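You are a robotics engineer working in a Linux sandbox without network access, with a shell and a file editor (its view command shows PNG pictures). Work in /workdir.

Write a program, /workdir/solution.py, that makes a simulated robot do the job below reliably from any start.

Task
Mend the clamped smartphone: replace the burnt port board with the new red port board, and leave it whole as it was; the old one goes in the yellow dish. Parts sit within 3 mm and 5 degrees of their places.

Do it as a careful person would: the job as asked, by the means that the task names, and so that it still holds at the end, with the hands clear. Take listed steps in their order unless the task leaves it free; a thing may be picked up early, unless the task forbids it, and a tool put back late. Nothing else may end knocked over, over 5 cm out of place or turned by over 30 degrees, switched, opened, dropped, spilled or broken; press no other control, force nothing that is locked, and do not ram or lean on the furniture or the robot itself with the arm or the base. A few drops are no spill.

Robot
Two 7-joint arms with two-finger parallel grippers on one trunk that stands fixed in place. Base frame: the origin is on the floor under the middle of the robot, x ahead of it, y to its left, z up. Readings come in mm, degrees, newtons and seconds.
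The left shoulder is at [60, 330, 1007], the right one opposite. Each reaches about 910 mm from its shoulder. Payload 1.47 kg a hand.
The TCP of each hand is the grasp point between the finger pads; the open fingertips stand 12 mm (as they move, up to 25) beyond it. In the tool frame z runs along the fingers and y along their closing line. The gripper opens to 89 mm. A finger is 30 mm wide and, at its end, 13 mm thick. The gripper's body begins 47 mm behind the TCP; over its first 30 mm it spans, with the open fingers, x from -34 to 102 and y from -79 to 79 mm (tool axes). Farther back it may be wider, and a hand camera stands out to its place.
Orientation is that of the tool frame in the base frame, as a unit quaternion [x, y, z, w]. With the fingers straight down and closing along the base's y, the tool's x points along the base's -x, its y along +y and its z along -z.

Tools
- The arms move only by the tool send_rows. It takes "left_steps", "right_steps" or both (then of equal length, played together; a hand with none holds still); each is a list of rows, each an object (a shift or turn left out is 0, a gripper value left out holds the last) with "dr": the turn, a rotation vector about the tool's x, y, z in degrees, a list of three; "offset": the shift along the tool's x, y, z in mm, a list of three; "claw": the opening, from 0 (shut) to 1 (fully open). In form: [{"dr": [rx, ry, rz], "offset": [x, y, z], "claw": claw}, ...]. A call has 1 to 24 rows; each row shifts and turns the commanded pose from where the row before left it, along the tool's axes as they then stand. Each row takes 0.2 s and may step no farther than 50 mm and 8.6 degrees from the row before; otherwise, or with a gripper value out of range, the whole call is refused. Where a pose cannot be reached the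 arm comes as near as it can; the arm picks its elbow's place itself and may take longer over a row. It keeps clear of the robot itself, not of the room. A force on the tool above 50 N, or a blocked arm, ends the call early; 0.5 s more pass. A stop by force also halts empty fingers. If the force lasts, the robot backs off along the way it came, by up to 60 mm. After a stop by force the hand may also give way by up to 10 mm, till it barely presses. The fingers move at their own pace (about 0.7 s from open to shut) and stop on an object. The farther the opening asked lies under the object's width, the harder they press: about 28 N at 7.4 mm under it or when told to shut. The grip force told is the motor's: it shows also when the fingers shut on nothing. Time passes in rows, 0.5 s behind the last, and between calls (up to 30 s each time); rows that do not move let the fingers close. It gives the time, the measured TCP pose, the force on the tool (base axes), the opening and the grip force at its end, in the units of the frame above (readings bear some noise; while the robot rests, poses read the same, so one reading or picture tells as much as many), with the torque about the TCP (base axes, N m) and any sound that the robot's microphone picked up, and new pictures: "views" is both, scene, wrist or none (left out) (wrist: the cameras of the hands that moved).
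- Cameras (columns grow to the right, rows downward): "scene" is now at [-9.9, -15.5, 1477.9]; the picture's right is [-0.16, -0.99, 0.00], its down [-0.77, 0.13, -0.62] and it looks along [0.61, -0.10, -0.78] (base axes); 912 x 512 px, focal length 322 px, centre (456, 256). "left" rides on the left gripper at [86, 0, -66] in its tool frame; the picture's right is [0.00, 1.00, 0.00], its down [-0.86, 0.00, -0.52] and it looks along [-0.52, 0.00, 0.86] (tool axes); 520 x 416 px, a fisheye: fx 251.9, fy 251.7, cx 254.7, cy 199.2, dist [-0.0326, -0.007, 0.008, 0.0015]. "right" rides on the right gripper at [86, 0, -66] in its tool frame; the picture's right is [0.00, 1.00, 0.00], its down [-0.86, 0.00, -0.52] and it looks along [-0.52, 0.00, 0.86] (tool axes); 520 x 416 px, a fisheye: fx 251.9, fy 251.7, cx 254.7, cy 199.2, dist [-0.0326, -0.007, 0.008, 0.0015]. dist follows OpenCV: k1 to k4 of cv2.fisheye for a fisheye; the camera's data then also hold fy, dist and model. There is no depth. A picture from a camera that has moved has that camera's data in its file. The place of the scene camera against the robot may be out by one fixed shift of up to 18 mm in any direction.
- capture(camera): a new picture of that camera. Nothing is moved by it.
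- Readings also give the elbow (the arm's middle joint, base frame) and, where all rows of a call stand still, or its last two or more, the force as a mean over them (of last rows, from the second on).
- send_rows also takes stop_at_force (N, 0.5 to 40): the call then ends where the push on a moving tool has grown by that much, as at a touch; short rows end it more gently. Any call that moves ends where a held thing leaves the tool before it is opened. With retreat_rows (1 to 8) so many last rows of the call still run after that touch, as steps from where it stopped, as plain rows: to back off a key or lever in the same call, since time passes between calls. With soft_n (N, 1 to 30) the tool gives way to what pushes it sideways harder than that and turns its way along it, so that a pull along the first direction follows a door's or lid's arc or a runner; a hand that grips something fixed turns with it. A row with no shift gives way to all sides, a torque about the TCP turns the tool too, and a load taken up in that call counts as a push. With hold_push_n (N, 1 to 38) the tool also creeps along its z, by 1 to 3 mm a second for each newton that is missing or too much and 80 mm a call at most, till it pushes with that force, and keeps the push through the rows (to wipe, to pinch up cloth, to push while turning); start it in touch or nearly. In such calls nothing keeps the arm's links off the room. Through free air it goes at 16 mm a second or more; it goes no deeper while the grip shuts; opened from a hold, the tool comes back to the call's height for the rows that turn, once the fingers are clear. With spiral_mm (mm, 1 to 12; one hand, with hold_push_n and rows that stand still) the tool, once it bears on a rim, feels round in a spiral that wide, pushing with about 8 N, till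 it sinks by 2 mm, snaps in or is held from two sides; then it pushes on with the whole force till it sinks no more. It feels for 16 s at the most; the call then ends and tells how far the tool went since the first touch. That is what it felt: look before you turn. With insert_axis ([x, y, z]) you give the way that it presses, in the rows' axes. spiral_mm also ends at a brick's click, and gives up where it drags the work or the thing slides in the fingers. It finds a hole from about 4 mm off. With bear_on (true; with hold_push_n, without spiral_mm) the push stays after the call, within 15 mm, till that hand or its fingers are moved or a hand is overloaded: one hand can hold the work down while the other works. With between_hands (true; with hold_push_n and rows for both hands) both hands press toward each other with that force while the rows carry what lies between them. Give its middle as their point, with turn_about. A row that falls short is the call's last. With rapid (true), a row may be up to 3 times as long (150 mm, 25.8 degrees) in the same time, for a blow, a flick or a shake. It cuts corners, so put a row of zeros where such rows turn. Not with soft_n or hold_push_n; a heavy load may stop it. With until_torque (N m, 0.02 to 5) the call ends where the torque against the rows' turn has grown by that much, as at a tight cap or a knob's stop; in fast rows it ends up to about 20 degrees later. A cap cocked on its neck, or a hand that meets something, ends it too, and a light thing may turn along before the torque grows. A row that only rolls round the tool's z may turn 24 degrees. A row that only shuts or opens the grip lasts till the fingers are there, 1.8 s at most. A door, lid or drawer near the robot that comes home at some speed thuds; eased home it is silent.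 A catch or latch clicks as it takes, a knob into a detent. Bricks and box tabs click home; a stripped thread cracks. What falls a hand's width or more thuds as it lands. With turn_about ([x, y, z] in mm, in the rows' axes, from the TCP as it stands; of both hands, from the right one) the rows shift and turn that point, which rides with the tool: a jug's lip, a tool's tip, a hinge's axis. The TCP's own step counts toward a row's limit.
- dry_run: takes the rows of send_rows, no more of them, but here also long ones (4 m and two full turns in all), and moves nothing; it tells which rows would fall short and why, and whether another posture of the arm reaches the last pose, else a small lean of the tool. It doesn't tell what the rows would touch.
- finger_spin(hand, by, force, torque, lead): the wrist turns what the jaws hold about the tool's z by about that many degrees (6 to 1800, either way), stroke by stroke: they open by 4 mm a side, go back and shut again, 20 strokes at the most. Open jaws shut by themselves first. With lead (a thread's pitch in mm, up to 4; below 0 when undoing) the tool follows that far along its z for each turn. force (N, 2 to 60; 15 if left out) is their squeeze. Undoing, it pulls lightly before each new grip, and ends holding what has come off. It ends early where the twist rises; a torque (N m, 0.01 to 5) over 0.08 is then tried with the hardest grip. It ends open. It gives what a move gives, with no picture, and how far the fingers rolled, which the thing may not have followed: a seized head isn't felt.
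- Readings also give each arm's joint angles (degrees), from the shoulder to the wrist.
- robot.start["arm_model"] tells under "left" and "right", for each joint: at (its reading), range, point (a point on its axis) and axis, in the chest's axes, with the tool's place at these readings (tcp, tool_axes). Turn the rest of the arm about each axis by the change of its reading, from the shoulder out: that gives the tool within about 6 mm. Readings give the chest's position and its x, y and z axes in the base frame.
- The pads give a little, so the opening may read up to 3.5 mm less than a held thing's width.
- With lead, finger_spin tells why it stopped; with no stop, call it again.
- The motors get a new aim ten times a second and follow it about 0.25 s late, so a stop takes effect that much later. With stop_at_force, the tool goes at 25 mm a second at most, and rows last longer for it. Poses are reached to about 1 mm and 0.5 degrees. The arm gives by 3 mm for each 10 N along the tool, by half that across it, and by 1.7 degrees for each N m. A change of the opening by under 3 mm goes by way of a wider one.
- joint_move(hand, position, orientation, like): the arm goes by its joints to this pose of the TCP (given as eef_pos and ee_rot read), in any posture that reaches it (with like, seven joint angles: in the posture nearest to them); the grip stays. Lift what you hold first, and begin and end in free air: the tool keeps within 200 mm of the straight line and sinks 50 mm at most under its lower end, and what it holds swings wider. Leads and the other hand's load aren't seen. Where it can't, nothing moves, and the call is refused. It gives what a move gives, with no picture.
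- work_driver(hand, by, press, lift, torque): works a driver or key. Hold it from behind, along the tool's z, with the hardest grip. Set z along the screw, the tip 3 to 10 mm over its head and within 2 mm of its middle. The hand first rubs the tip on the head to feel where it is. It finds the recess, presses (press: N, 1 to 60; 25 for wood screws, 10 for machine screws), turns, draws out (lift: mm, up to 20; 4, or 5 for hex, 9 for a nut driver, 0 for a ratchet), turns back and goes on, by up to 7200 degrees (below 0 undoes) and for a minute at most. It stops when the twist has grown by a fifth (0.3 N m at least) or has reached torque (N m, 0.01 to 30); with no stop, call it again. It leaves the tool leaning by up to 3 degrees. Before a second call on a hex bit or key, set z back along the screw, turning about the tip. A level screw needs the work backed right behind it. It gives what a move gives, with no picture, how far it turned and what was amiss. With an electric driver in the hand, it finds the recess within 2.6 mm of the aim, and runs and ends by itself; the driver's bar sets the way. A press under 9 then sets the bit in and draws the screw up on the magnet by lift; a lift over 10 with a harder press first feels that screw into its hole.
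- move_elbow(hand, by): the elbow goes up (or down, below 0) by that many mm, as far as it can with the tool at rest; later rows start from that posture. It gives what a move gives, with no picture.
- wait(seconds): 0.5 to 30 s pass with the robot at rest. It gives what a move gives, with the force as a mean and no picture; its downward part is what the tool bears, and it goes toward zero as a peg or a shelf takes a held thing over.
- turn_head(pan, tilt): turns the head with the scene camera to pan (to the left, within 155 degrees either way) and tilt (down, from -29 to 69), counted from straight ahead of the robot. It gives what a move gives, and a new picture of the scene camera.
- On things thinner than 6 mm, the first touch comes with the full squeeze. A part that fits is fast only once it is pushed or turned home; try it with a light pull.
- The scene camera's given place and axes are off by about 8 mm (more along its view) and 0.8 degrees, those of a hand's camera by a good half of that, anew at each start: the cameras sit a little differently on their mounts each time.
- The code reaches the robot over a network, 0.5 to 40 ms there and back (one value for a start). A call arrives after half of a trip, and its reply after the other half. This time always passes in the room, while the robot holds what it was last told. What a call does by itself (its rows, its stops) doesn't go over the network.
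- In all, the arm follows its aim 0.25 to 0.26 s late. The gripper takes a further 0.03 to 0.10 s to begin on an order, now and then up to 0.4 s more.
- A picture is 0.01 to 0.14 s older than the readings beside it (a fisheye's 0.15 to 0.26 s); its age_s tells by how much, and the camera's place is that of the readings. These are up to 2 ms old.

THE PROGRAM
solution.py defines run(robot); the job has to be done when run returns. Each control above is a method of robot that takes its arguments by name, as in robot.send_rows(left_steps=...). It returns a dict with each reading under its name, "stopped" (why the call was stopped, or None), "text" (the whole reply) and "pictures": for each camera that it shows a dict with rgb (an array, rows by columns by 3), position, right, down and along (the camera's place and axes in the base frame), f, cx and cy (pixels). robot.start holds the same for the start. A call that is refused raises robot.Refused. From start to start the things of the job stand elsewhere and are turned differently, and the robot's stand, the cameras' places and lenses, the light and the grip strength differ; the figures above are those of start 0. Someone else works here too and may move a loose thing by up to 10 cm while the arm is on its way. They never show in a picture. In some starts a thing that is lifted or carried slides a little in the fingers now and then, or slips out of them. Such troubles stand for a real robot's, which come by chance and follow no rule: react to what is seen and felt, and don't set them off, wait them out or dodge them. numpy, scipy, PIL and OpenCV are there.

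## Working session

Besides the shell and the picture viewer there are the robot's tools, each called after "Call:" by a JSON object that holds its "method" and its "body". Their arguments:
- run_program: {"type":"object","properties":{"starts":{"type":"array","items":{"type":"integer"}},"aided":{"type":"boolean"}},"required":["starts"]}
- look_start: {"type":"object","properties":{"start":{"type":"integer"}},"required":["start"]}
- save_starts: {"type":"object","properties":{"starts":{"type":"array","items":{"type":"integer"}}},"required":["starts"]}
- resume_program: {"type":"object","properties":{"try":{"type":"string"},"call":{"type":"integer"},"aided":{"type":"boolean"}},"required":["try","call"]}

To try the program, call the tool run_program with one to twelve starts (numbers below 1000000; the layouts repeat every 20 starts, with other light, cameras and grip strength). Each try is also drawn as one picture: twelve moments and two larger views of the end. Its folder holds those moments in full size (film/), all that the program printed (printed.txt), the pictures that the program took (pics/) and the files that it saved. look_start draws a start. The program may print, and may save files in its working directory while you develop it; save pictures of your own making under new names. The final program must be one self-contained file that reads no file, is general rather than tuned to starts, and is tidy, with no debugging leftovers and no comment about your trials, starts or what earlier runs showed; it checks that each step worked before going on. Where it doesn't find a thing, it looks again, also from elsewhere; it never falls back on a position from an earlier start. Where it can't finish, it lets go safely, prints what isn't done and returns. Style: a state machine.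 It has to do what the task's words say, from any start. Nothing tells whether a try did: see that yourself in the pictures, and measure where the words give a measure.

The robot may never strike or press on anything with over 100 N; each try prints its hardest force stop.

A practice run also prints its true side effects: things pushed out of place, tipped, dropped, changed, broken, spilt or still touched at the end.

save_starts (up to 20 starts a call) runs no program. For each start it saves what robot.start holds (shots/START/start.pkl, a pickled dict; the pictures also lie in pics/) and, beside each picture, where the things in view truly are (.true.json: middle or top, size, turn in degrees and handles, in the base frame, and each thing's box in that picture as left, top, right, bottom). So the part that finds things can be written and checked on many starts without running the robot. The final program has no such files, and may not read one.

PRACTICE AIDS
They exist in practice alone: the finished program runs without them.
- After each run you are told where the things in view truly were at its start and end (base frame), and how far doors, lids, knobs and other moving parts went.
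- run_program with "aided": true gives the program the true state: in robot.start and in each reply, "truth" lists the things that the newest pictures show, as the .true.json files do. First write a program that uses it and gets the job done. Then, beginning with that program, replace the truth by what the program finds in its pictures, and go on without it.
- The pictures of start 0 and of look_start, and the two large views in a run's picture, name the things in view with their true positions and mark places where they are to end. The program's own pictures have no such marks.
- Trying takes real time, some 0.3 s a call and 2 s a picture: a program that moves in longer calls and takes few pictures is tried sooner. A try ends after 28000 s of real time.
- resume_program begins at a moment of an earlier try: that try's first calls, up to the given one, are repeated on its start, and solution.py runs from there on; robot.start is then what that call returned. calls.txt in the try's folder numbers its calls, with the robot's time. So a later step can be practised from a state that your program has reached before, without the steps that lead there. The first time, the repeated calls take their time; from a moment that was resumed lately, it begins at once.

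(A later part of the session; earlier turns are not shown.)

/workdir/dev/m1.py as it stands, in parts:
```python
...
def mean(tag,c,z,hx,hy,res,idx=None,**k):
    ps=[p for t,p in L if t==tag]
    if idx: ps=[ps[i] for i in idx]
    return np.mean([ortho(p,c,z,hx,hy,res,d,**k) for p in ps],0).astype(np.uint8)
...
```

View /workdir/pics/a.png

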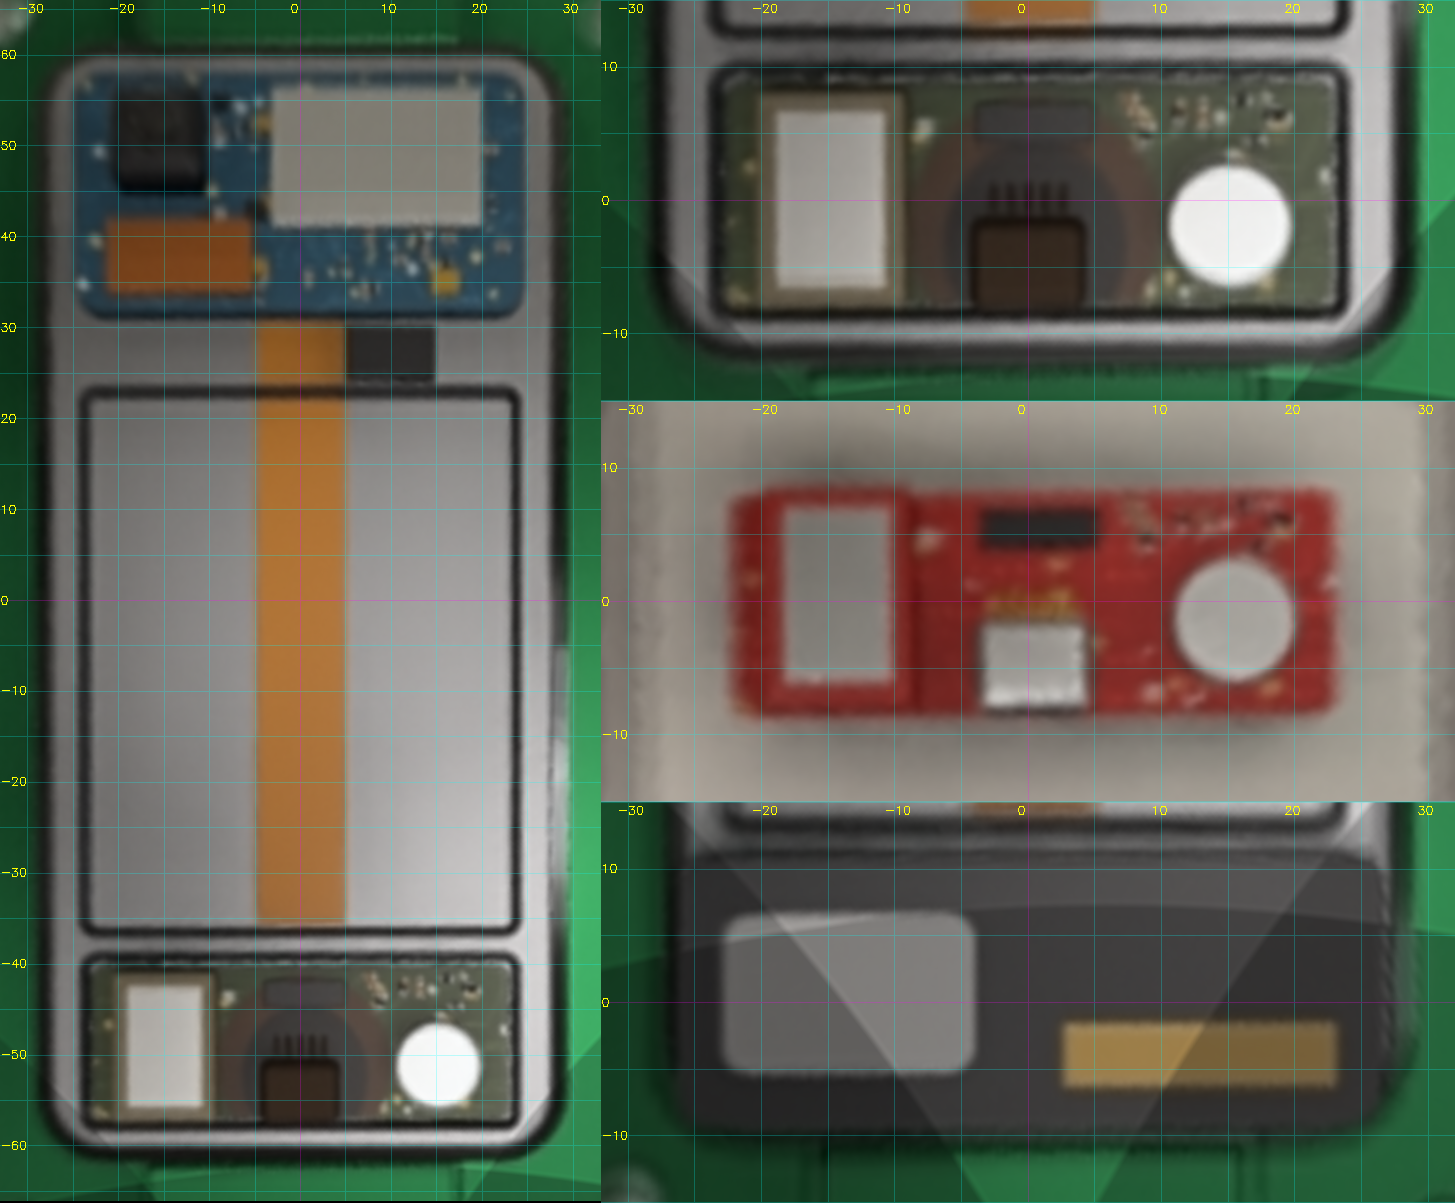

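```bash
mkdir -p /workdir/src; cd /workdir; cat > src/10_head.py <<'EOF'
"""Replace the burnt port board of the clamped smartphone with the red one.

The left hand takes off the back shell, the aerial frame, the battery and the
speaker, parks them beside the clamp, swaps the boards and builds the phone up
again.  Every part is measured in its seat before it is taken out, and is
brought back to that measure.  Lengths are in mm, angles in degrees, forces in N.
"""
from dataclasses import dataclass, field

import cv2
import numpy as np
from scipy.ndimage import gaussian_filter1d
from scipy.optimize import least_squares
from scipy.spatial.transform import Rotation

UP = np.array([0.0, 0.0, 1.0])


# ---------------------------------------------------------------- geometry

def turned(degrees):
    """Rotation matrix of a rotation vector in degrees."""
    return Rotation.from_rotvec(np.radians(degrees)).as_matrix()


def wrap(degrees):
    return (degrees + 180.0) % 360.0 - 180.0


class Pose:
    """A rigid placement: position p and axes R."""

    def __init__(self, p, R=None):
        self.p = np.array(p, float)
        self.R = np.eye(3) if R is None else np.array(R, float)

    @staticmethod
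    def flat(x, y, z, yaw=0.0):
        return Pose([x, y, z], turned(yaw * UP))

    def __matmul__(self, other):
        return Pose(self.p + self.R @ other.p, self.R @ other.R)

    def inverse(self):
        return Pose(-self.R.T @ self.p, self.R.T)

    def apply(self, points):
        return np.asarray(points) @ self.R.T + self.p

    def shifted(self, by):
        return Pose(self.p + by, self.R)

    def at_height(self, z):
        return Pose([self.p[0], self.p[1], z], self.R)

    def nudged(self, change):
        """Shifted and turned by six numbers along its own axes."""
        return self @ Pose(change[:3], turned(change[3:6]))

    def levelled(self):
        return Pose.flat(*self.p, self.yaw)

    @property
    def yaw(self):
        return float(np.degrees(np.arctan2(self.R[1, 0], self.R[0, 0])))

    @property
    def tilt(self):
        return float(np.degrees(np.arccos(np.clip(abs(self.R[2, 2]), 0.0, 1.0))))


EOF
cat > src/20_shapes.py <<'EOF'
# ---------------------------------------------------------------- how the things look

@dataclass
class Patch:
    """A rounded rectangle of one colour, z above the foot of its thing.

    `beside` is the colour round it (None: whatever lies behind).  A patch with
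    a `foot` has a wall down to that height.  A `line` is drawn as an outline.
    `trust` weighs its edges in a fit; with 0 it only serves to spot the thing.
    """
    x: float
    y: float
    z: float
    width: float
    length: float
    radius: float
    colour: tuple
    beside: tuple = None
    foot: float = None
    line: bool = False
    trust: float = 1.0

    def distance(self, x, y):
        """Signed distance from the border, negative inside."""
        dx = np.abs(x - self.x) - self.width / 2 + self.radius
        dy = np.abs(y - self.y) - self.length / 2 + self.radius
        return (np.hypot(np.maximum(dx, 0), np.maximum(dy, 0))
                + np.minimum(np.maximum(dx, dy), 0) - self.radius)

    def border(self):
        """Points along the border and their outward normals."""
        spacing = np.clip((self.width + self.length) / 24, 1.0, 4.0)
        half = np.array([self.width, self.length]) / 2
        points, normals = [], []
        for side in range(4):
            normal = np.round(turned(90 * side * UP)[:2, 0])
            along = np.array([-normal[1], normal[0]])
            run = np.abs(along) @ half - max(self.radius, 1.0)
            count = int(2 * run / spacing + 0.5)
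            for s in (np.arange(count) + 0.5) / max(count, 1) * 2 - 1:
                points.append(normal * half + along * run * s)
                normals.append(normal)
            count = int(self.radius * np.pi / 2 / spacing + 0.5) if self.radius > 1.5 else 0
            for a in (np.arange(count) + 0.5) / max(count, 1) * np.pi / 2:
                radial = normal * np.cos(a) + along * np.sin(a)
                points.append((normal + along) * (half - self.radius) + radial * self.radius)
                normals.append(radial)
        return np.array(points) + [self.x, self.y], np.array(normals)


class Shape:
    """A thing seen from above: patches, the later ones lying over the earlier."""

    def __init__(self, *patches):
        self.patches = patches
        rows = []
        for index, patch in enumerate(patches):
            if not patch.trust:
                continue
            step = np.zeros(3)
            if patch.beside is not None:
                step = np.subtract(patch.beside, patch.colour).astype(float)
                step /= np.linalg.norm(step)
            foot = patch.z if patch.foot is None else patch.foot
            covers = [other for other in patches[index + 1:] if other.z > patch.z and not other.line]
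            for point, normal in zip(*patch.border()):
                if all(cover.distance(*point) > 1.0 for cover in covers):
                    rows.append([*point, patch.z, *normal, 0, *step, foot, patch.line, patch.trust, index])
        rows = np.array(rows)
        self.points, self.normals, self.steps = rows[:, 0:3], rows[:, 3:6], rows[:, 6:9]
        self.feet, self.lines, self.trust, self.owner = rows[:, 9], rows[:, 10] > 0, rows[:, 11], rows[:, 12]
        self.top = float(np.average(self.points[:, 2], weights=self.trust))
        self.radius = float(np.linalg.norm(self.points[:, :2], axis=1).max())

    def paint(self, yaw, grain, margin):
        """A top view on the bench, turned by yaw, and the mask of the thing with a margin."""
        ticks = np.arange(-int((self.radius + margin) / grain) - 1, int((self.radius + margin) / grain) + 2) * grain
        grid = np.stack([*np.meshgrid(ticks, ticks), np.zeros((len(ticks),) * 2)], -1) @ turned(yaw * UP)
        picture = np.full(grid.shape, BENCH, np.float32)
        mask = np.zeros(grid.shape[:2], bool)
        for patch in self.patches:
            distance = patch.distance(grid[..., 0], grid[..., 1])
            mask |= distance < margin
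            share = np.clip(0.5 - (np.abs(distance) - 0.5 if patch.line else distance) / grain, 0, 1)[..., None]
            picture += (share * (np.array(patch.colour) - picture)).astype(np.float32)
        return picture, mask


BENCH = (120, 120, 120)
GREEN, TEAL, RED, OLIVE = (45, 140, 70), (60, 130, 135), (160, 45, 45), (75, 85, 60)
BLACK, CHARCOAL, SLATE, STEEL = (40, 40, 42), (62, 64, 66), (82, 88, 96), (185, 190, 192)
GOLD, FOIL, MINT, YELLOW = (200, 165, 90), (190, 195, 195), (80, 165, 100), (205, 170, 35)

CLAMP = Shape(
    Patch(0, 0, 10.0, 94.0, 170.0, 6.0, GREEN, (140, 110, 125), foot=0.0, trust=0.3),
    *(Patch(x, y, 10.3, 7.4, 7.4, 3.7, STEEL, GREEN) for x in (-39.3, 39.3) for y in (-77.5, 77.5)))
SHELL = Shape(
    Patch(0, 0, 7.5, 60.0, 125.5, 8.0, TEAL, foot=0.5, trust=0.7),
    Patch(-15.1, 45.1, 8.6, 15.0, 24.2, 7.0, BLACK, TEAL),
    Patch(-15.3, 38.8, 8.7, 4.0, 4.0, 2.0, (215, 210, 170), BLACK))
AERIAL = Shape(
    Patch(0, 0, 5.6, 53.0, 34.4, 3.0, SLATE, foot=0.0, trust=0.2),
    Patch(-15.1, 8.0, 5.6, 10.8, 11.0, 0.0, BLACK, trust=0.0),
    Patch(8.9, 0.1, 5.9, 26.4, 22.2, 3.0, GOLD, SLATE, line=True),
    Patch(8.9, 0.1, 5.9, 18.5, 14.1, 3.0, GOLD, SLATE, line=True))
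BATTERY = Shape(
    Patch(0, 0, 5.2, 45.4, 57.5, 1.6, FOIL, BLACK),
    Patch(0, -30.7, 5.6, 16.0, 9.5, 0.0, MINT))
SPEAKER = Shape(
    Patch(0, 0, 4.4, 53.0, 21.4, 3.0, CHARCOAL, foot=0.0, trust=0.2),
    Patch(-13.5, -0.1, 4.6, 19.0, 12.2, 2.0, (150, 152, 152), CHARCOAL),
    Patch(12.9, -4.6, 4.6, 20.6, 4.7, 0.0, GOLD, CHARCOAL))


def port_board(colour, socket):
    return Shape(
        Patch(0, 0, 1.0, 46.0, 17.0, 1.0, colour, trust=0.2),
        Patch(0, -5.0, 3.2, 8.0, 6.5, 0.0, socket, trust=0.0),
        Patch(0.3, 5.3, 2.0, 9.0, 3.0, 0.0, BLACK, trust=0.0),
        Patch(-14.9, 0.0, 3.4, 8.2, 13.2, 0.0, STEEL, colour),
        Patch(15.2, -1.9, 3.0, 9.0, 9.0, 4.5, STEEL, colour))


NEW_BOARD, OLD_BOARD = port_board(RED, STEEL), port_board(OLIVE, BLACK)


EOF
cat > src/30_vision.py <<'EOF'
# ---------------------------------------------------------------- seeing

FINGER_HALF_WIDTH, FINGER_THICKNESS = 15.0, 13.0
CAMERA_ON_TOOL = Pose([86.0, 0.0, -66.0], turned([0.0, -31.23, 0.0]) @ turned(90 * UP))
FLAT, LIFTED, FREE = (0, 1, 5), (0, 1, 2, 5), (0, 1, 2, 3, 4, 5)


def tip_reach(opening):
    """How far the fingertips stand beyond the TCP at this opening."""
    return float(np.interp(opening, [0, 10, 20, 30, 40, 50, 60, 70, 80, 89],
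                           [24.7, 25.2, 25.3, 25.1, 24.3, 23.0, 21.3, 18.9, 15.8, 12.3]))


class View:
    """A picture with its camera.  `mount` corrects the camera's given place."""

    def __init__(self, picture, opening=None, mount=np.zeros(6)):
        self.data = picture
        self.rgb = picture["rgb"].astype(np.float32)
        axes = np.array([picture["right"], picture["down"], picture["along"]]).T
        self.given = Pose(picture["position"], Rotation.from_matrix(axes).as_matrix())
        self.tool = self.given @ CAMERA_ON_TOOL.inverse()
        self.opening = opening
        self.camera = self.given.nudged(mount)

    def project(self, points, camera=None):
        camera = camera or self.camera
        local = (points - camera.p) @ camera.R
        data = self.data
        if data.get("model") == "fisheye":
            radius = np.maximum(np.hypot(local[..., 0], local[..., 1]), 1e-9)
            angle = np.arctan2(radius, local[..., 2])
            scale = angle * np.polyval([*data["dist"][::-1], 1.0], angle ** 2) / radius
        else:
            scale = 1 / np.maximum(local[..., 2], 1e-3)
        return local[..., :2] * scale[..., None] * [data["f"], data.get("fy", data["f"])] + [data["cx"], data["cy"]]

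    def sees(self, points):
        """Whether the points lie in the picture and not behind the hand."""
        pixels = self.project(points)
        rows, columns = self.rgb.shape[:2]
        seen = np.all((pixels > 4) & (pixels < [columns - 5, rows - 5]), axis=-1)
        if self.opening is None:
            return seen
        seen &= (np.linalg.norm(pixels - [self.data["cx"], self.data["cy"]], axis=-1) < 0.49 * columns)
        seen &= pixels[..., 1] < 0.82 * rows
        eye = self.tool.inverse().apply(self.camera.p)
        ray = self.tool.inverse().apply(points) - eye
        for x in (FINGER_HALF_WIDTH, 0.0, -FINGER_HALF_WIDTH):
            share = (x - eye[0]) / np.minimum(ray[..., 0], -1e-6)
            aside = np.abs(eye[1] + share * ray[..., 1]) - self.opening / 2
            above = tip_reach(self.opening) + 1.5 - eye[2] - share * ray[..., 2]
            seen &= ~((share < 1.02) & (above > 0) & (aside > -1.5) & (aside < FINGER_THICKNESS + 0.6 * above))
        return seen

    def colours(self, points):
        pixels = self.project(points).astype(np.float32)
        return cv2.remap(self.rgb, pixels[..., 0], pixels[..., 1], cv2.INTER_CUBIC)

    def top_view(self, centre, half, grain):
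        """The level plane round centre as seen from straight above, scaled so that the bench is mid grey."""
        ticks = np.arange(-int(half / grain), int(half / grain) + 1) * grain
        points = np.stack([*np.meshgrid(ticks, ticks), np.zeros((len(ticks),) * 2)], -1) + centre
        picture, seen = self.colours(points), self.sees(points)
        spread = np.ptp(self.rgb, axis=-1) / (self.rgb.max(-1) + 1)
        dull = self.rgb[(spread < 0.35) & (self.rgb.max(-1) > 50)]
        picture *= (np.array(BENCH) / np.median(dull, axis=0)).astype(np.float32)
        picture[~seen] = BENCH
        return picture, seen, points


@dataclass
class Edges:
    """Border points of a shape, and where one view shows them."""
    view: View
    points: np.ndarray
    pixels: np.ndarray
    across: np.ndarray
    trust: np.ndarray
    owner: np.ndarray
    sought: float

    def misses(self, pose, camera=None):
        """How many pixels each point lies beside its edge if the thing has this pose."""
        return np.sum((self.view.project(pose.apply(self.points), camera) - self.pixels) * self.across, axis=1)


def find_edges(view, shape, pose, reach):
    """Look for each border point of the shape along its normal, up to reach away."""
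    points, normals = shape.points.copy(), shape.normals @ pose.R.T
    wall_shows = np.sum((view.camera.p - pose.apply(points)) * normals, axis=1) > 0
    points[wall_shows, 2] = shape.feet[wall_shows]
    world = pose.apply(points)
    seen = view.sees(world)
    if not seen.any():
        return Edges(view, points[:0], np.zeros((0, 2)), np.zeros((0, 2)), np.zeros(0), np.zeros(0), 0.0)
    points, world, normals = points[seen], world[seen], normals[seen]
    steps, lines, trust = shape.steps[seen], shape.lines[seen], shape.trust[seen]

    pixels = view.project(world)
    along = view.project(world + 0.1 * np.cross(pose.R[:, 2], normals)) - pixels
    along /= np.linalg.norm(along, axis=1, keepdims=True)
    across = along[:, ::-1] * [1, -1]
    per_mm = np.sum((view.project(world + 0.1 * normals) - pixels) * across, axis=1) * 10
    across *= np.sign(per_mm)[:, None]
    span = np.maximum(reach * np.abs(per_mm), 1.5)
    offsets = np.arange(-np.ceil(span.max()) - 3, np.ceil(span.max()) + 3.1, 0.25)
    profile = 0
    for slide in (-1.0, 0.0, 1.0):
        at = ((pixels + slide * along)[:, None] + offsets[:, None] * across[:, None]).astype(np.float32)
        profile = profile + cv2.remap(view.rgb, at[..., 0], at[..., 1], cv2.INTER_CUBIC) / 3

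    slope = gaussian_filter1d(profile, 2.5, axis=1, order=1) * 4
    ridge = gaussian_filter1d(profile, 3.5, axis=1, order=2) * 16
    response = np.where(steps.any(axis=1)[:, None], np.einsum("nkc,nc->nk", slope, steps), np.linalg.norm(slope, axis=2))
    response = np.where(lines[:, None], np.einsum("nkc,nc->nk", ridge, steps), response)
    response /= profile.mean(axis=(1, 2))[:, None] + 20
    peak = (response > np.roll(response, 1, 1)) & (response >= np.roll(response, -1, 1))
    nearness = 1 - 0.6 * (offsets / span[:, None]) ** 2
    merit = np.where(peak & (np.abs(offsets) <= span[:, None]), response * nearness, 0)
    best = np.clip(merit.argmax(axis=1), 1, len(offsets) - 2)
    before, top, after = (response[np.arange(len(best)), best + k] for k in (-1, 0, 1))
    found = (merit.max(axis=1) > 0) & (top > 0.035)
    offset = offsets[best] + 0.125 * (before - after) / np.minimum(before - 2 * top + after, -1e-9)
    return Edges(view, points[found], (pixels + offset[:, None] * across)[found], across[found],
                 trust[found], shape.owner[seen][found], float(trust.sum()))


@dataclass
class Fit:
    """A pose, the share of the sought edges that agree with it, and the share that was in view."""
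    pose: Pose
    support: float
    in_view: float


def fit(views, shape, pose, free=FLAT, reaches=(3.0, 2.0, 1.2, 0.8)):
    """Move the pose, in the free ones of its six directions, until the shape lies on the pictures' edges."""
    def moved(values):
        change = np.zeros(6)
        change[list(free)] = values
        return pose.nudged(change)

    for reach in reaches:
        sets = [find_edges(view, shape, pose, reach) for view in views]
        if sum(len(edges.points) for edges in sets) < 12:
            return Fit(pose, 0.0, 0.0)
        trust = np.concatenate([edges.trust for edges in sets])
        weights, values = trust, np.zeros(len(free))

        def misses(values):
            return np.concatenate([edges.misses(moved(values)) for edges in sets])

        miss = misses(values)
        slopes = np.stack([(misses(0.01 * unit) - miss) / 0.01 for unit in np.eye(len(free))], axis=1)
        for scale in np.geomspace(2 * reach, 0.4 * reach, 6):
            weights = trust / (1 + ((miss + slopes @ values) / scale) ** 2)
            normal = slopes.T @ (weights[:, None] * slopes) + 0.02 * np.eye(len(free))
            values = -np.linalg.solve(normal, slopes.T @ (weights * miss))
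        miss = misses(values)
        pose = moved(values)
    sought = sum(edges.sought for edges in sets)
    return Fit(pose, float(trust[np.abs(miss) < 0.7].sum() / sought), sought / shape.trust.sum() / len(views))


EOF
cat > dev/env.py <<'EOF'
import glob,pickle,json,sys,os
_src=''.join(open(f).read() for f in sorted(glob.glob('/workdir/src/[1-4]*.py')))
exec(compile(_src,'src','exec'))
U=np.array([.70711,.70711,0]); V=np.array([.70711,-.70711,0])
np.set_printoptions(precision=2,suppress=True,linewidth=200)
def save(name,ims,cols=None):
    cols=cols or len(ims); h=max(i.shape[0] for i in ims); w=max(i.shape[1] for i in ims)
    W=np.zeros((h*((len(ims)+cols-1)//cols),w*cols,3),np.uint8)
    for k,i in enumerate(ims): W[(k//cols)*h:(k//cols)*h+i.shape[0],(k%cols)*w:(k%cols)*w+i.shape[1]]=np.clip(i,0,255)
    cv2.imwrite('/workdir/pics/'+name+'.png',W[...,::-1])
def overlay(view,shape,pose,size=460,pad=12,text=None):
    e=find_edges(view,shape,pose,0.8)
    px=view.project(pose.apply(shape.points)); lo=px.min(0)-pad; hi=px.max(0)+pad
    s=size/max(hi-lo); M=np.array([[s,0,-lo[0]*s],[0,s,-lo[1]*s]])
    im=cv2.warpAffine(view.data['rgb'],M,tuple(int(v) for v in (hi-lo)*s),flags=cv2.INTER_CUBIC)
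    for q in px: cv2.circle(im,tuple(int(v*16) for v in (q-lo)*s),16,(0,120,255),-1,cv2.LINE_AA,4)
    m=e.misses(pose)
    for q,k in zip(e.pixels,m): cv2.circle(im,tuple(int(v*16) for v in (q-lo)*s),20,(0,255,0) if abs(k)<.7 else (255,0,255),-1,cv2.LINE_AA,4)
    if text: cv2.putText(im,text,(3,14),0,0.45,(255,255,0),1)
    return im
def fp(p): 
    r=np.degrees(Rotation.from_matrix(p.levelled().R.T@p.R).as_rotvec())
    return f'{p.p} yaw {p.yaw:.2f}'+(f' tilt {r[:2]}' if p.tilt>0.01 else '')
EOF
cat > dev/m3.py <<'EOF'
from env import *
import copy
L=pickle.load(open('/workdir/runs/014_start0/views.pkl','rb')); d=np.load('d0.npy')
def vs(tag): return [View(p,89,d) for t,p in L if t in tag]
print(vs(['A'])[0].tool.R, vs(['A'])[0].tool.p)
PH=Pose.flat(495+.35,43-.35,780,-45)
jobs={'CLAMP':(CLAMP,['A','B','C','D','E'],PH),'SHELL':(SHELL,['A'],PH@Pose([0,0,22.5])),'AERIAL':(AERIAL,['B'],PH@Pose([0,41.5,23.5])),
'BATTERY':(BATTERY,['B','C'],PH@Pose([0,-6.75,23.5])),'SPEAKER':(SPEAKER,['D'],PH@Pose([0,-48.3,23.5])),'OLD':(OLD_BOARD,['E'],PH@Pose([0,-49,23.5])),'NEW':(NEW_BOARD,['red'],Pose.flat(578.3,-41,792,-26))}
ims=[]
for n,(sh,tags,pose) in jobs.items():
    views=vs(tags)
    f=fit(views,sh,pose); print(n,fp(PH.inverse()@f.pose),round(f.support,2),round(f.in_view,2))
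    if n=='NEW': pose=f.pose
    ims.append(overlay(views[1],sh,f.pose,text=n))
    one=[fit([v],sh,f.pose) for v in views[:10]]
    print('   single',' '.join(str((f.pose.inverse()@o.pose).p[:2])+f'{o.support:.2f}' for o in one))
    for patch in sh.patches:
        if not patch.trust: continue
        q=copy.copy(patch); keys=['x','y','z','width','length']
        i0=[i for i,p in enumerate(sh.patches) if p is patch][0]
        for it in range(4):
            ps=list(sh.patches); ps[i0]=q; s=Shape(*ps)
            sets=[find_edges(v,s,pose,1.0) for v in views]
            def res(x):
                out=[]
                for e in sets:
                    k=e.owner==i0; P=e.points[k].copy()
                    top=np.abs(P[:,2]-q.z)<1e-6
                    P[:,0]=(P[:,0]-q.x)*(1+x[3]/q.width)+q.x+x[0]; P[:,1]=(P[:,1]-q.y)*(1+x[4]/q.length)+q.y+x[1]; P[top,2]+=x[2]; P[~top,2]+=x[5]
                    out.append(np.sum((e.view.project(pose.apply(P))-e.pixels[k])*e.across[k],1))
                return np.r_[np.concatenate(out),0.05*x[5]]
            r=least_squares(res,np.zeros(6),loss='cauchy',f_scale=0.3)
            for k,v in zip(keys,r.x): setattr(q,k,getattr(q,k)+v)
            if q.foot is not None: q.foot+=r.x[5]
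            q.radius=min(q.radius,q.width/2,q.length/2)
        print('     ',np.array([getattr(q,k) for k in keys]),q.foot and round(q.foot,2),'mad',round(np.median(np.abs(r.fun)),2),len(r.fun))
save('a',ims,4)
EOF
cd dev; time python3 m3.py
```

```text
[[-0.71 -0.71 -0.  ]
 [-0.71  0.71 -0.  ]
 [ 0.   -0.   -1.  ]] [545.29  93.48 840.86]
CLAMP [-0.11  0.24  0.  ] yaw -0.01 0.61 0.86
   single [ 0.16 -0.4 ]0.88 [0.12 0.14]0.57 [0.17 0.09]0.82 [ 0.02 -0.19]0.82 [-0.25 -0.09]0.72 [-0.14 -0.23]0.56 [-0.42 -0.09]0.65 [-0.29  0.  ]0.54 [-0.11 -1.01]0.66 [-0.11 -0.32]0.49
      [  0.01   0.28   8.51  96.   172.05] -0.0 mad 0.23 5665
      [-39.1  -76.88  10.81   6.77   6.31] None mad 0.25 679
      [-39.17  77.45  10.89   6.98   6.96] None mad 0.16 885
      [ 39.2  -76.74  10.94   6.08   6.23] None mad 0.29 670
      [38.99 77.47 10.81  6.73  6.97] None mad 0.19 942
SHELL [-0.02  0.21 22.5 ] yaw -0.02 0.73 0.94
   single [ 0.08 -0.25]0.76 [0.06 0.35]0.78 [-0.09  0.14]0.78 [-0.12 -0.1 ]0.81 [-0.15  0.07]0.77 [0.4  0.06]0.74 [0.34 0.22]0.93 [0.85 0.41]0.70 [-0.08 -0.74]0.95 [0.48 0.04]0.82
      [ -0.04   0.46   8.21  59.53 124.94] -1.01 mad 0.36 785
      [-15.1   45.27   8.58  15.13  24.54] None mad 0.23 401
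      [-15.05  38.75   9.08   3.51   3.65] None mad 0.21 121
AERIAL [ 0.05 41.38 23.5 ] yaw -0.01 0.9 1.0
   single [-0.17  0.12]1.00 [0.03 0.32]0.96 [-0.06 -0.08]0.97 [0.05 0.26]0.94 [-0.08 -0.19]0.97 [0.24 0.06]0.97 [-0.11 -0.04]0.96 [ 0.21 -0.36]0.97 [0.12 0.24]0.98 [ 0.04 -0.15]0.99
      [-0.02 -0.08  5.58 53.35 34.65] -0.32 mad 0.36 441
      [ 8.93 -0.14  6.04 26.29 21.84] None mad 0.2 441
      [ 8.96 -0.11  6.06 18.46 13.91] None mad 0.22 421
BATTERY [ 0.04 -6.69 23.5 ] yaw 0.01 0.91 0.98
   single [-0.22  0.13]1.00 [-0.1  -0.16]0.99 [-0.23 -0.09]0.98 [0.1  0.19]1.00 [ 0.11 -0.15]0.99 [ 0.59 -0.02]0.98 [-0.23  0.06]1.00 [-0.11 -0.33]0.93 [0.14 0.12]0.99 [-0.08  0.07]0.98
      [ 0.01  0.04  4.78 45.64 57.79] None mad 0.24 967
      [  0.01 -30.68   5.33  15.95   9.59] None mad 0.19 772
SPEAKER [  0.04 -48.14  23.5 ] yaw -0.10 0.94 0.84
   single [0.64 0.81]0.41 [0.02 0.2 ]0.98 [-0.07  0.04]0.96 [ 0.06 -0.19]0.97 [ 0.08 -0.13]0.99 [-0.03 -0.1 ]0.94 [-0.09 -0.09]0.98 [-0.05  0.06]0.99 [0.05 0.28]1.00 [-0.28 -0.29]0.98
      [ 0.08  0.3   4.42 52.94 21.25] 0.1 mad 0.27 409
      [-13.38   0.19   4.85  18.83  12.  ] None mad 0.19 364
      [12.91 -4.35  4.98 20.42  4.75] None mad 0.16 351
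OLD [  0.16 -48.78  23.5 ] yaw -0.46 0.76 1.0
   single [ 0.11 -0.02]0.75 [-0.03 -0.06]0.76 [0.04 0.07]0.69 [0.05 0.22]0.75 [ 0.16 -0.11]0.75 [-0.22  0.1 ]0.76 [-0.01 -0.06]0.80 [-0.37 -0.08]0.76 [-0.03 -0.1 ]0.80 [-0.1   0.38]0.86
      [ 0.12 -0.23 -0.23 46.93 19.06] None mad 0.31 437
      [-14.56   0.3    3.21   8.12  13.07] None mad 0.19 341
      [15.03 -1.74  3.07  8.93  8.98] None mad 0.16 281
NEW [118.1   -0.38  12.  ] yaw 19.30 0.84 1.0
   single [0.03 0.21]0.86 [-0.01 -0.09]0.81 [-0.05  0.04]0.89 [ 0.05 -0.07]0.76 [ 0.33 -0.06]0.73 [ 0.02 -0.03]0.76 [ 0.05 -0.21]0.94 [-0.11  0.06]0.92 [-0.05  0.08]0.93 [0.01 0.07]0.97
      [-0.24  0.07  0.43 45.97 17.09] None mad 0.21 420
      [-14.77   0.03   3.12   8.17  13.15] None mad 0.15 341
      [14.8  -1.91  3.15  8.98  9.03] None mad 0.2 281
real	0m38.275s
user	0m38.969s
sys	0m0.711s
```

View /workdir/pics/a.png

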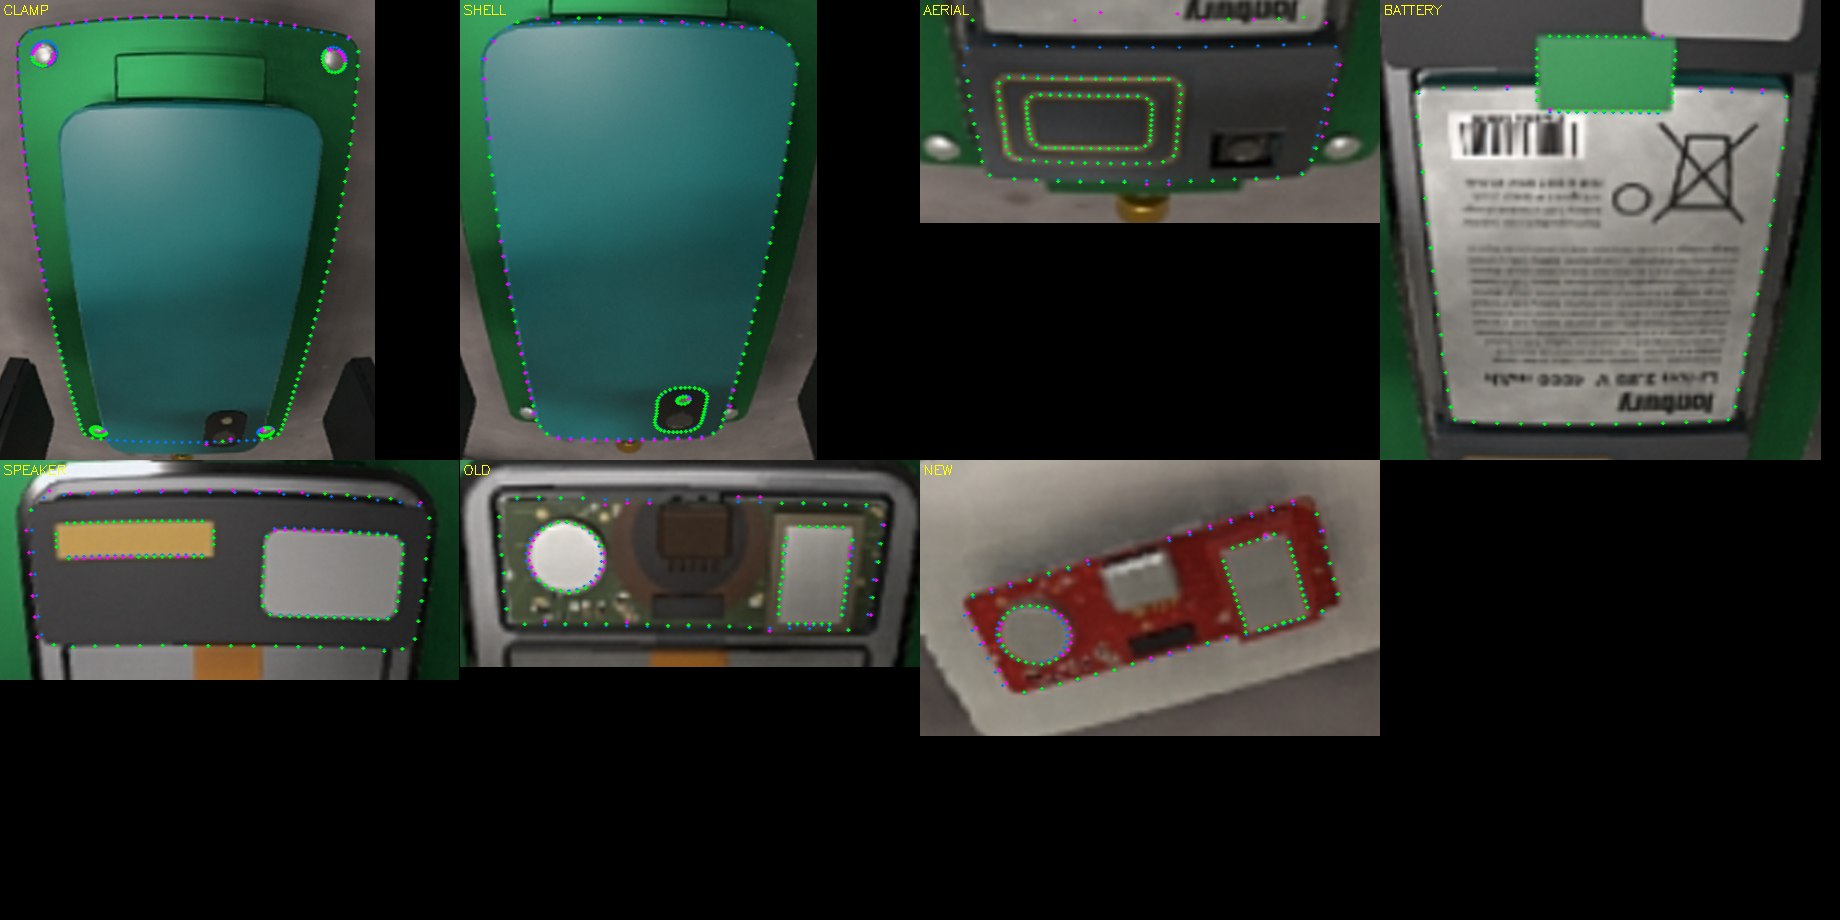

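```bash
cd /workdir; python3 - <<'EOF'
s=open('src/20_shapes.py').read()
i=s.index('CLAMP = Shape(')
s=s[:i]+'''CLAMP = Shape(
    Patch(0, 0, 8.5, 96.0, 172.0, 6.0, GREEN, (140, 110, 125), foot=0.0, trust=0.5),
    *(Patch(x, y, 10.85, 6.8, 6.8, 3.4, STEEL, GREEN) for x in (-39.1, 39.1) for y in (-77.1, 77.1)))
SHELL = Shape(
    Patch(0, 0, 8.1, 59.6, 125.2, 8.0, TEAL, foot=0.0, trust=0.7),
    Patch(-15.1, 45.0, 8.5, 15.1, 24.5, 7.0, BLACK, TEAL),
    Patch(-15.1, 38.5, 9.0, 3.6, 3.6, 1.8, (215, 210, 170), BLACK))
AERIAL = Shape(
    Patch(0, 0, 5.7, 53.2, 34.5, 3.0, SLATE, foot=0.0, trust=0.2),
    Patch(-15.1, 8.0, 5.7, 10.8, 11.0, 0.0, BLACK, trust=0.0),
    Patch(8.95, 0, 6.15, 26.3, 21.9, 3.0, GOLD, SLATE, line=True),
    Patch(8.95, 0, 6.15, 18.5, 13.9, 3.0, GOLD, SLATE, line=True))
BATTERY = Shape(
    Patch(0, 0, 4.9, 45.6, 57.8, 1.6, FOIL, BLACK),
    Patch(-11.0, 17.5, 4.9, 15.0, 4.5, 0.0, BENCH, trust=0.0),
    Patch(10.5, -22.0, 4.9, 14.0, 4.5, 0.0, BENCH, trust=0.0),
    Patch(0, -30.7, 5.4, 16.0, 9.6, 0.0, MINT))
SPEAKER = Shape(
    Patch(0, 0, 4.5, 53.0, 21.3, 3.0, CHARCOAL, foot=0.0, trust=0.2),
    Patch(-13.4, -0.1, 4.95, 18.8, 12.0, 2.0, (150, 152, 152), CHARCOAL),
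    Patch(12.9, -4.65, 5.05, 20.4, 4.75, 0.0, GOLD, CHARCOAL))
DISH = Shape(Patch(0, 0, 22.0, 100.0, 85.0, 8.0, YELLOW, (150, 150, 170), foot=0.0))


def port_board(colour, socket):
    return Shape(
        Patch(0, 0, 1.0, 46.0, 17.0, 1.0, colour, trust=0.0),
        Patch(0, -5.0, 3.2, 8.0, 6.5, 0.0, socket, trust=0.0),
        Patch(0.3, 5.3, 2.0, 9.0, 3.0, 0.0, BLACK, trust=0.0),
        Patch(-14.55, 0, 3.25, 8.15, 13.1, 0.0, STEEL, colour),
        Patch(15.05, -2.0, 3.15, 9.0, 9.0, 4.5, STEEL, colour))


NEW_BOARD, OLD_BOARD = port_board(RED, STEEL), port_board(OLIVE, BLACK)
SHELL_HEIGHT, DECK_HEIGHT, RIB_HEIGHT, REST_HEIGHT = 22.6, 23.4, 1.4, 12.0
CLOSED_PHONE = Shape(*CLAMP.patches, *(
    replace(patch, z=patch.z + SHELL_HEIGHT, foot=None if patch.foot is None else SHELL_HEIGHT - 1.0)
    for patch in SHELL.patches))


'''
s=s.replace("self.radius = float(np.linalg.norm(self.points[:, :2], axis=1).max())","self.radius = max(np.hypot(abs(p.x) + p.width / 2, abs(p.y) + p.length / 2) for p in patches)")
open('src/20_shapes.py','w').write(s)
s=open('src/10_head.py').read().replace('import dataclass, field','import dataclass, replace')
open('src/10_head.py','w').write(s)
EOF
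cat > src/35_spot.py <<'EOF'
def spot(view, shape, centre, half, grain, yaws=range(0, 360, 10), count=4):
    """The likeliest (score, pose) of a thing that stands within half of centre, by its colours."""
    margin = 1.5 * grain
    picture, _, points = view.top_view(centre + shape.top * UP, half + shape.radius + margin + 2 * grain, grain)
    picture = np.log(np.maximum(picture, 0) + 25)
    level, power = picture.sum(-1), (picture ** 2).sum(-1)
    best, best_yaw = -1.0, 0.0
    for yaw in yaws:
        pattern, mask = shape.paint(yaw, grain, margin)
        pattern = np.log(pattern + 25)
        pattern = (pattern - pattern[mask].mean()) * mask[..., None]
        area = mask.astype(np.float32)
        variance = (cv2.matchTemplate(power, area, cv2.TM_CCORR)
                    - cv2.matchTemplate(level, area, cv2.TM_CCORR) ** 2 / (3 * area.sum()))
        score = 2 * cv2.matchTemplate(picture, pattern, cv2.TM_CCORR) / (variance + (pattern ** 2).sum())
        best_yaw = np.where(score > best, yaw, best_yaw)
        best = np.maximum(score, best)
    border = (len(picture) - len(best)) // 2
    peaks = np.argwhere(best == cv2.dilate(best, np.ones((5, 5), np.uint8)))
    peaks = sorted(map(tuple, peaks), key=lambda peak: -best[peak])[:count]
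    return [(float(best[r, c]), Pose.flat(*points[r + border, c + border, :2], centre[2], best_yaw[r, c]))
            for r, c in peaks]


def calibrate(views, poses):
    """The hand camera's mount and the phone's pose that explain all views of the closed phone.

    `poses` are the phone's rough poses as each view shows it.  Also gives the share of edges that agree.
    """
    mount = np.zeros(6)
    phone = Pose.flat(*np.mean([pose.p for pose in poses], axis=0), poses[0].yaw)
    for reach in (1.5, 1.5, 1.0):
        sets = [find_edges(view, CLOSED_PHONE, pose, reach) for view, pose in zip(views, poses)]
        trust = np.concatenate([edges.trust for edges in sets])

        def placed(values):
            return phone.nudged([*values[6:9], 0, 0, values[9]])

        def misses(values):
            return np.concatenate([edges.misses(placed(values), edges.view.given.nudged(values[:6])) for edges in sets])

        values = np.r_[mount, np.zeros(4)]
        for loss in ("soft_l1", "cauchy"):
            values = least_squares(lambda v: np.r_[misses(v) * np.sqrt(trust), v[:3] / 20, v[3:6] / 2],
                                   values, loss=loss, f_scale=0.4).x
        support = trust[np.abs(misses(values)) < 1.0].sum() / sum(edges.sought for edges in sets)
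        mount, phone = values[:6], placed(values)
        poses = [phone] * len(views)
        for view in views:
            view.camera = view.given.nudged(mount)
    return mount, phone, float(support)


EOF
cat > dev/m4.py <<'EOF'
from env import *
import time
L=pickle.load(open('/workdir/runs/014_start0/views.pkl','rb')); d=np.load('d0.npy'); print(d)
A=[p for t,p in L if t=='A']
for idx in ([0,4,6],[0,2,4,6],[0,1,4,6],[0,4,7,8],[0,4,6,9],range(10)):
    t=time.time()
    views=[View(A[i],89) for i in idx]; poses=[]
    for v in views:
        s=spot(v,CLOSED_PHONE,np.array([500,50,780.]),40,3,range(-60,-29,5),1)[0]
        f=fit([v],CLOSED_PHONE,s[1],LIFTED,(8,5,3,2)); f=fit([v],CLOSED_PHONE,f.pose,FREE,(3,2,1)); poses.append(f.pose)
    m,ph,sup=calibrate(views,poses); print(list(idx),m,m-d,fp(ph),round(sup,2),round(time.time()-t,1))
for i in range(20):
    st=pickle.load(open(f'/workdir/shots/{i}/start.pkl','rb')); T={t['name']:t for c in ('scene','left','right') for t in json.load(open(f'/workdir/shots/{i}/pics/000_{c}.true.json'))['things'] if 'centre' in t}
    t=time.time(); v=View(st['pictures']['scene']); r=spot(v,CLOSED_PHONE,np.array([600,50,780.]),350,5,count=2)
    print(i,round(r[0][0],2),round(r[1][0],2),r[0][1].p[:2]-T['back shell']['centre'][:2],round(r[0][1].yaw),round(time.time()-t,1),end=' | ' if i%3<2 else '\n')
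print()
for tag,sh,c in (('shell',SHELL,[418,120,780]),('aerial',AERIAL,[499,202,780]),('battery',BATTERY,[424,253,780]),('speaker',SPEAKER,[592,133,780]),('red',NEW_BOARD,[578,-41,792]),('E',OLD_BOARD,[460,8,803.4]),('red',DISH,[651,-134,780])):
    views=[View(p,89,d) for t,p in L if t==tag]; v=views[0]; t=time.time()
    r=spot(v,sh,np.array(c,float),120,1.5 if sh.radius<50 else 2.5); fs=[fit([v],sh,p) for s,p in r]
    print(tag,round(time.time()-t,1),[(round(s,2),round(f.support,2)) for (s,p),f in zip(r,fs)],fp(fs[0].pose),'|',fp(fit(views[:2],sh,fs[0].pose,LIFTED).pose))
EOF
cd dev; python3 m4.py
```

```text
[-4.8  -2.41  3.91  0.16  0.32 -0.31]
[0, 4, 6] [-4.16 -2.84  4.7   0.11  0.2  -0.42] [ 0.64 -0.43  0.79 -0.05 -0.11 -0.11] [495.2   42.83 779.15] yaw -44.84 0.92 1.8
[0, 2, 4, 6] [-4.35 -2.79  4.22  0.07  0.2  -0.45] [ 0.45 -0.38  0.31 -0.08 -0.11 -0.14] [495.45  42.86 779.57] yaw -44.82 0.92 2.5
[0, 1, 4, 6] [-4.38 -2.6   4.24  0.15  0.23 -0.36] [ 0.42 -0.19  0.33 -0.   -0.09 -0.05] [495.34  42.83 779.63] yaw -44.94 0.91 2.3
[0, 4, 7, 8] [-4.09 -2.31  3.84  0.14  0.15 -0.43] [ 0.71  0.1  -0.07 -0.01 -0.17 -0.12] [495.29  42.9  780.03] yaw -44.86 0.85 2.0
[0, 4, 6, 9] [-4.11 -2.61  4.54  0.16  0.2  -0.46] [ 0.69 -0.2   0.63  0.01 -0.11 -0.15] [495.2   42.84 779.39] yaw -44.79 0.9 2.0
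[0, 1, 2, 3, 4, 5, 6, 7, 8, 9] [-4.46 -2.48  3.93  0.14  0.22 -0.44] [ 0.34 -0.07  0.02 -0.02 -0.09 -0.13] [495.49  42.86 779.93] yaw -44.85 0.87 4.7
0 0.61 0.51 [-15.   7.] 130 0.8 | 1 0.57 0.44 [-26.   1.] 130 0.6 | 2 0.59 0.52 [-15. -18.] -40 0.7
3 0.59 0.44 [30. -8.] -50 0.8 | 4 0.58 0.46 [-11.  -9.] -30 0.7 | 5 0.61 0.5 [-20.   7.] -30 0.7
6 0.6 0.59 [-5.  8.] -50 0.6 | 7 0.58 0.54 [-10.   2.] -50 0.7 | 8 0.61 0.53 [0. 2.] -40 0.7
9 0.55 0.55 [-15.  -3.] 130 0.5 | 10 0.64 0.63 [-20.  12.] -40 0.7 | 11 0.61 0.45 [-11.   2.] -40 0.7
12 0.6 0.52 [10.  7.] -30 0.6 | 13 0.6 0.53 [-10.  16.] -50 0.6 | 14 0.57 0.52 [-10. -22.] 140 0.7
15 0.64 0.51 [-31.  -8.] -40 0.7 | 16 0.61 0.54 [-10.   7.] -50 0.7 | 17 0.6 0.52 [-10.  -3.] 130 0.5
18 0.56 0.43 [ 9. -8.] -50 0.6 | 19 0.55 0.53 [-15. -13.] 140 0.8 | 
shell 0.4 [(0.69, 0.92), (0.51, 0.72), (0.45, 0.0), (0.45, 0.17)] [418.18 120.   780.  ] yaw -44.85 | [417.99 119.96 780.38] yaw -44.98
aerial 0.5 [(0.5, 0.97), (0.45, 0.0), (0.44, 0.0), (0.44, 0.0)] [499.49 202.31 780.  ] yaw -44.78 | [499.52 202.36 779.81] yaw -44.80
battery 0.5 [(0.54, 0.23), (0.52, 0.93), (0.51, 0.33), (0.5, 0.0)] [544.54 179.83 780.  ] yaw 140.66 | [540.46 180.9  782.88] yaw 142.04
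speaker 0.7 [(0.78, 0.96), (0.6, 0.51), (0.43, 0.41), (0.42, 0.18)] [591.97 133.08 780.  ] yaw -48.05 | [592.08 133.02 779.67] yaw -48.11
red 0.6 [(0.77, 1.0), (0.57, 0.24), (0.42, 0.31), (0.4, 0.18)] [578.54 -40.79 792.  ] yaw -25.60 | [578.56 -40.69 791.64] yaw -25.52
E 0.7 [(0.52, 1.0), (0.49, 0.23), (0.48, 0.61), (0.47, 0.32)] [460.89   8.14 803.4 ] yaw -45.00 | [460.87   8.19 803.49] yaw -45.04
red 0.4 [(0.79, 0.61), (0.0, 0.0), (0.0, 0.0), (0.0, 0.0)] [ 650.03 -133.43  780.  ] yaw 134.95 | [ 652.06 -133.18  777.61] yaw 135.03
```

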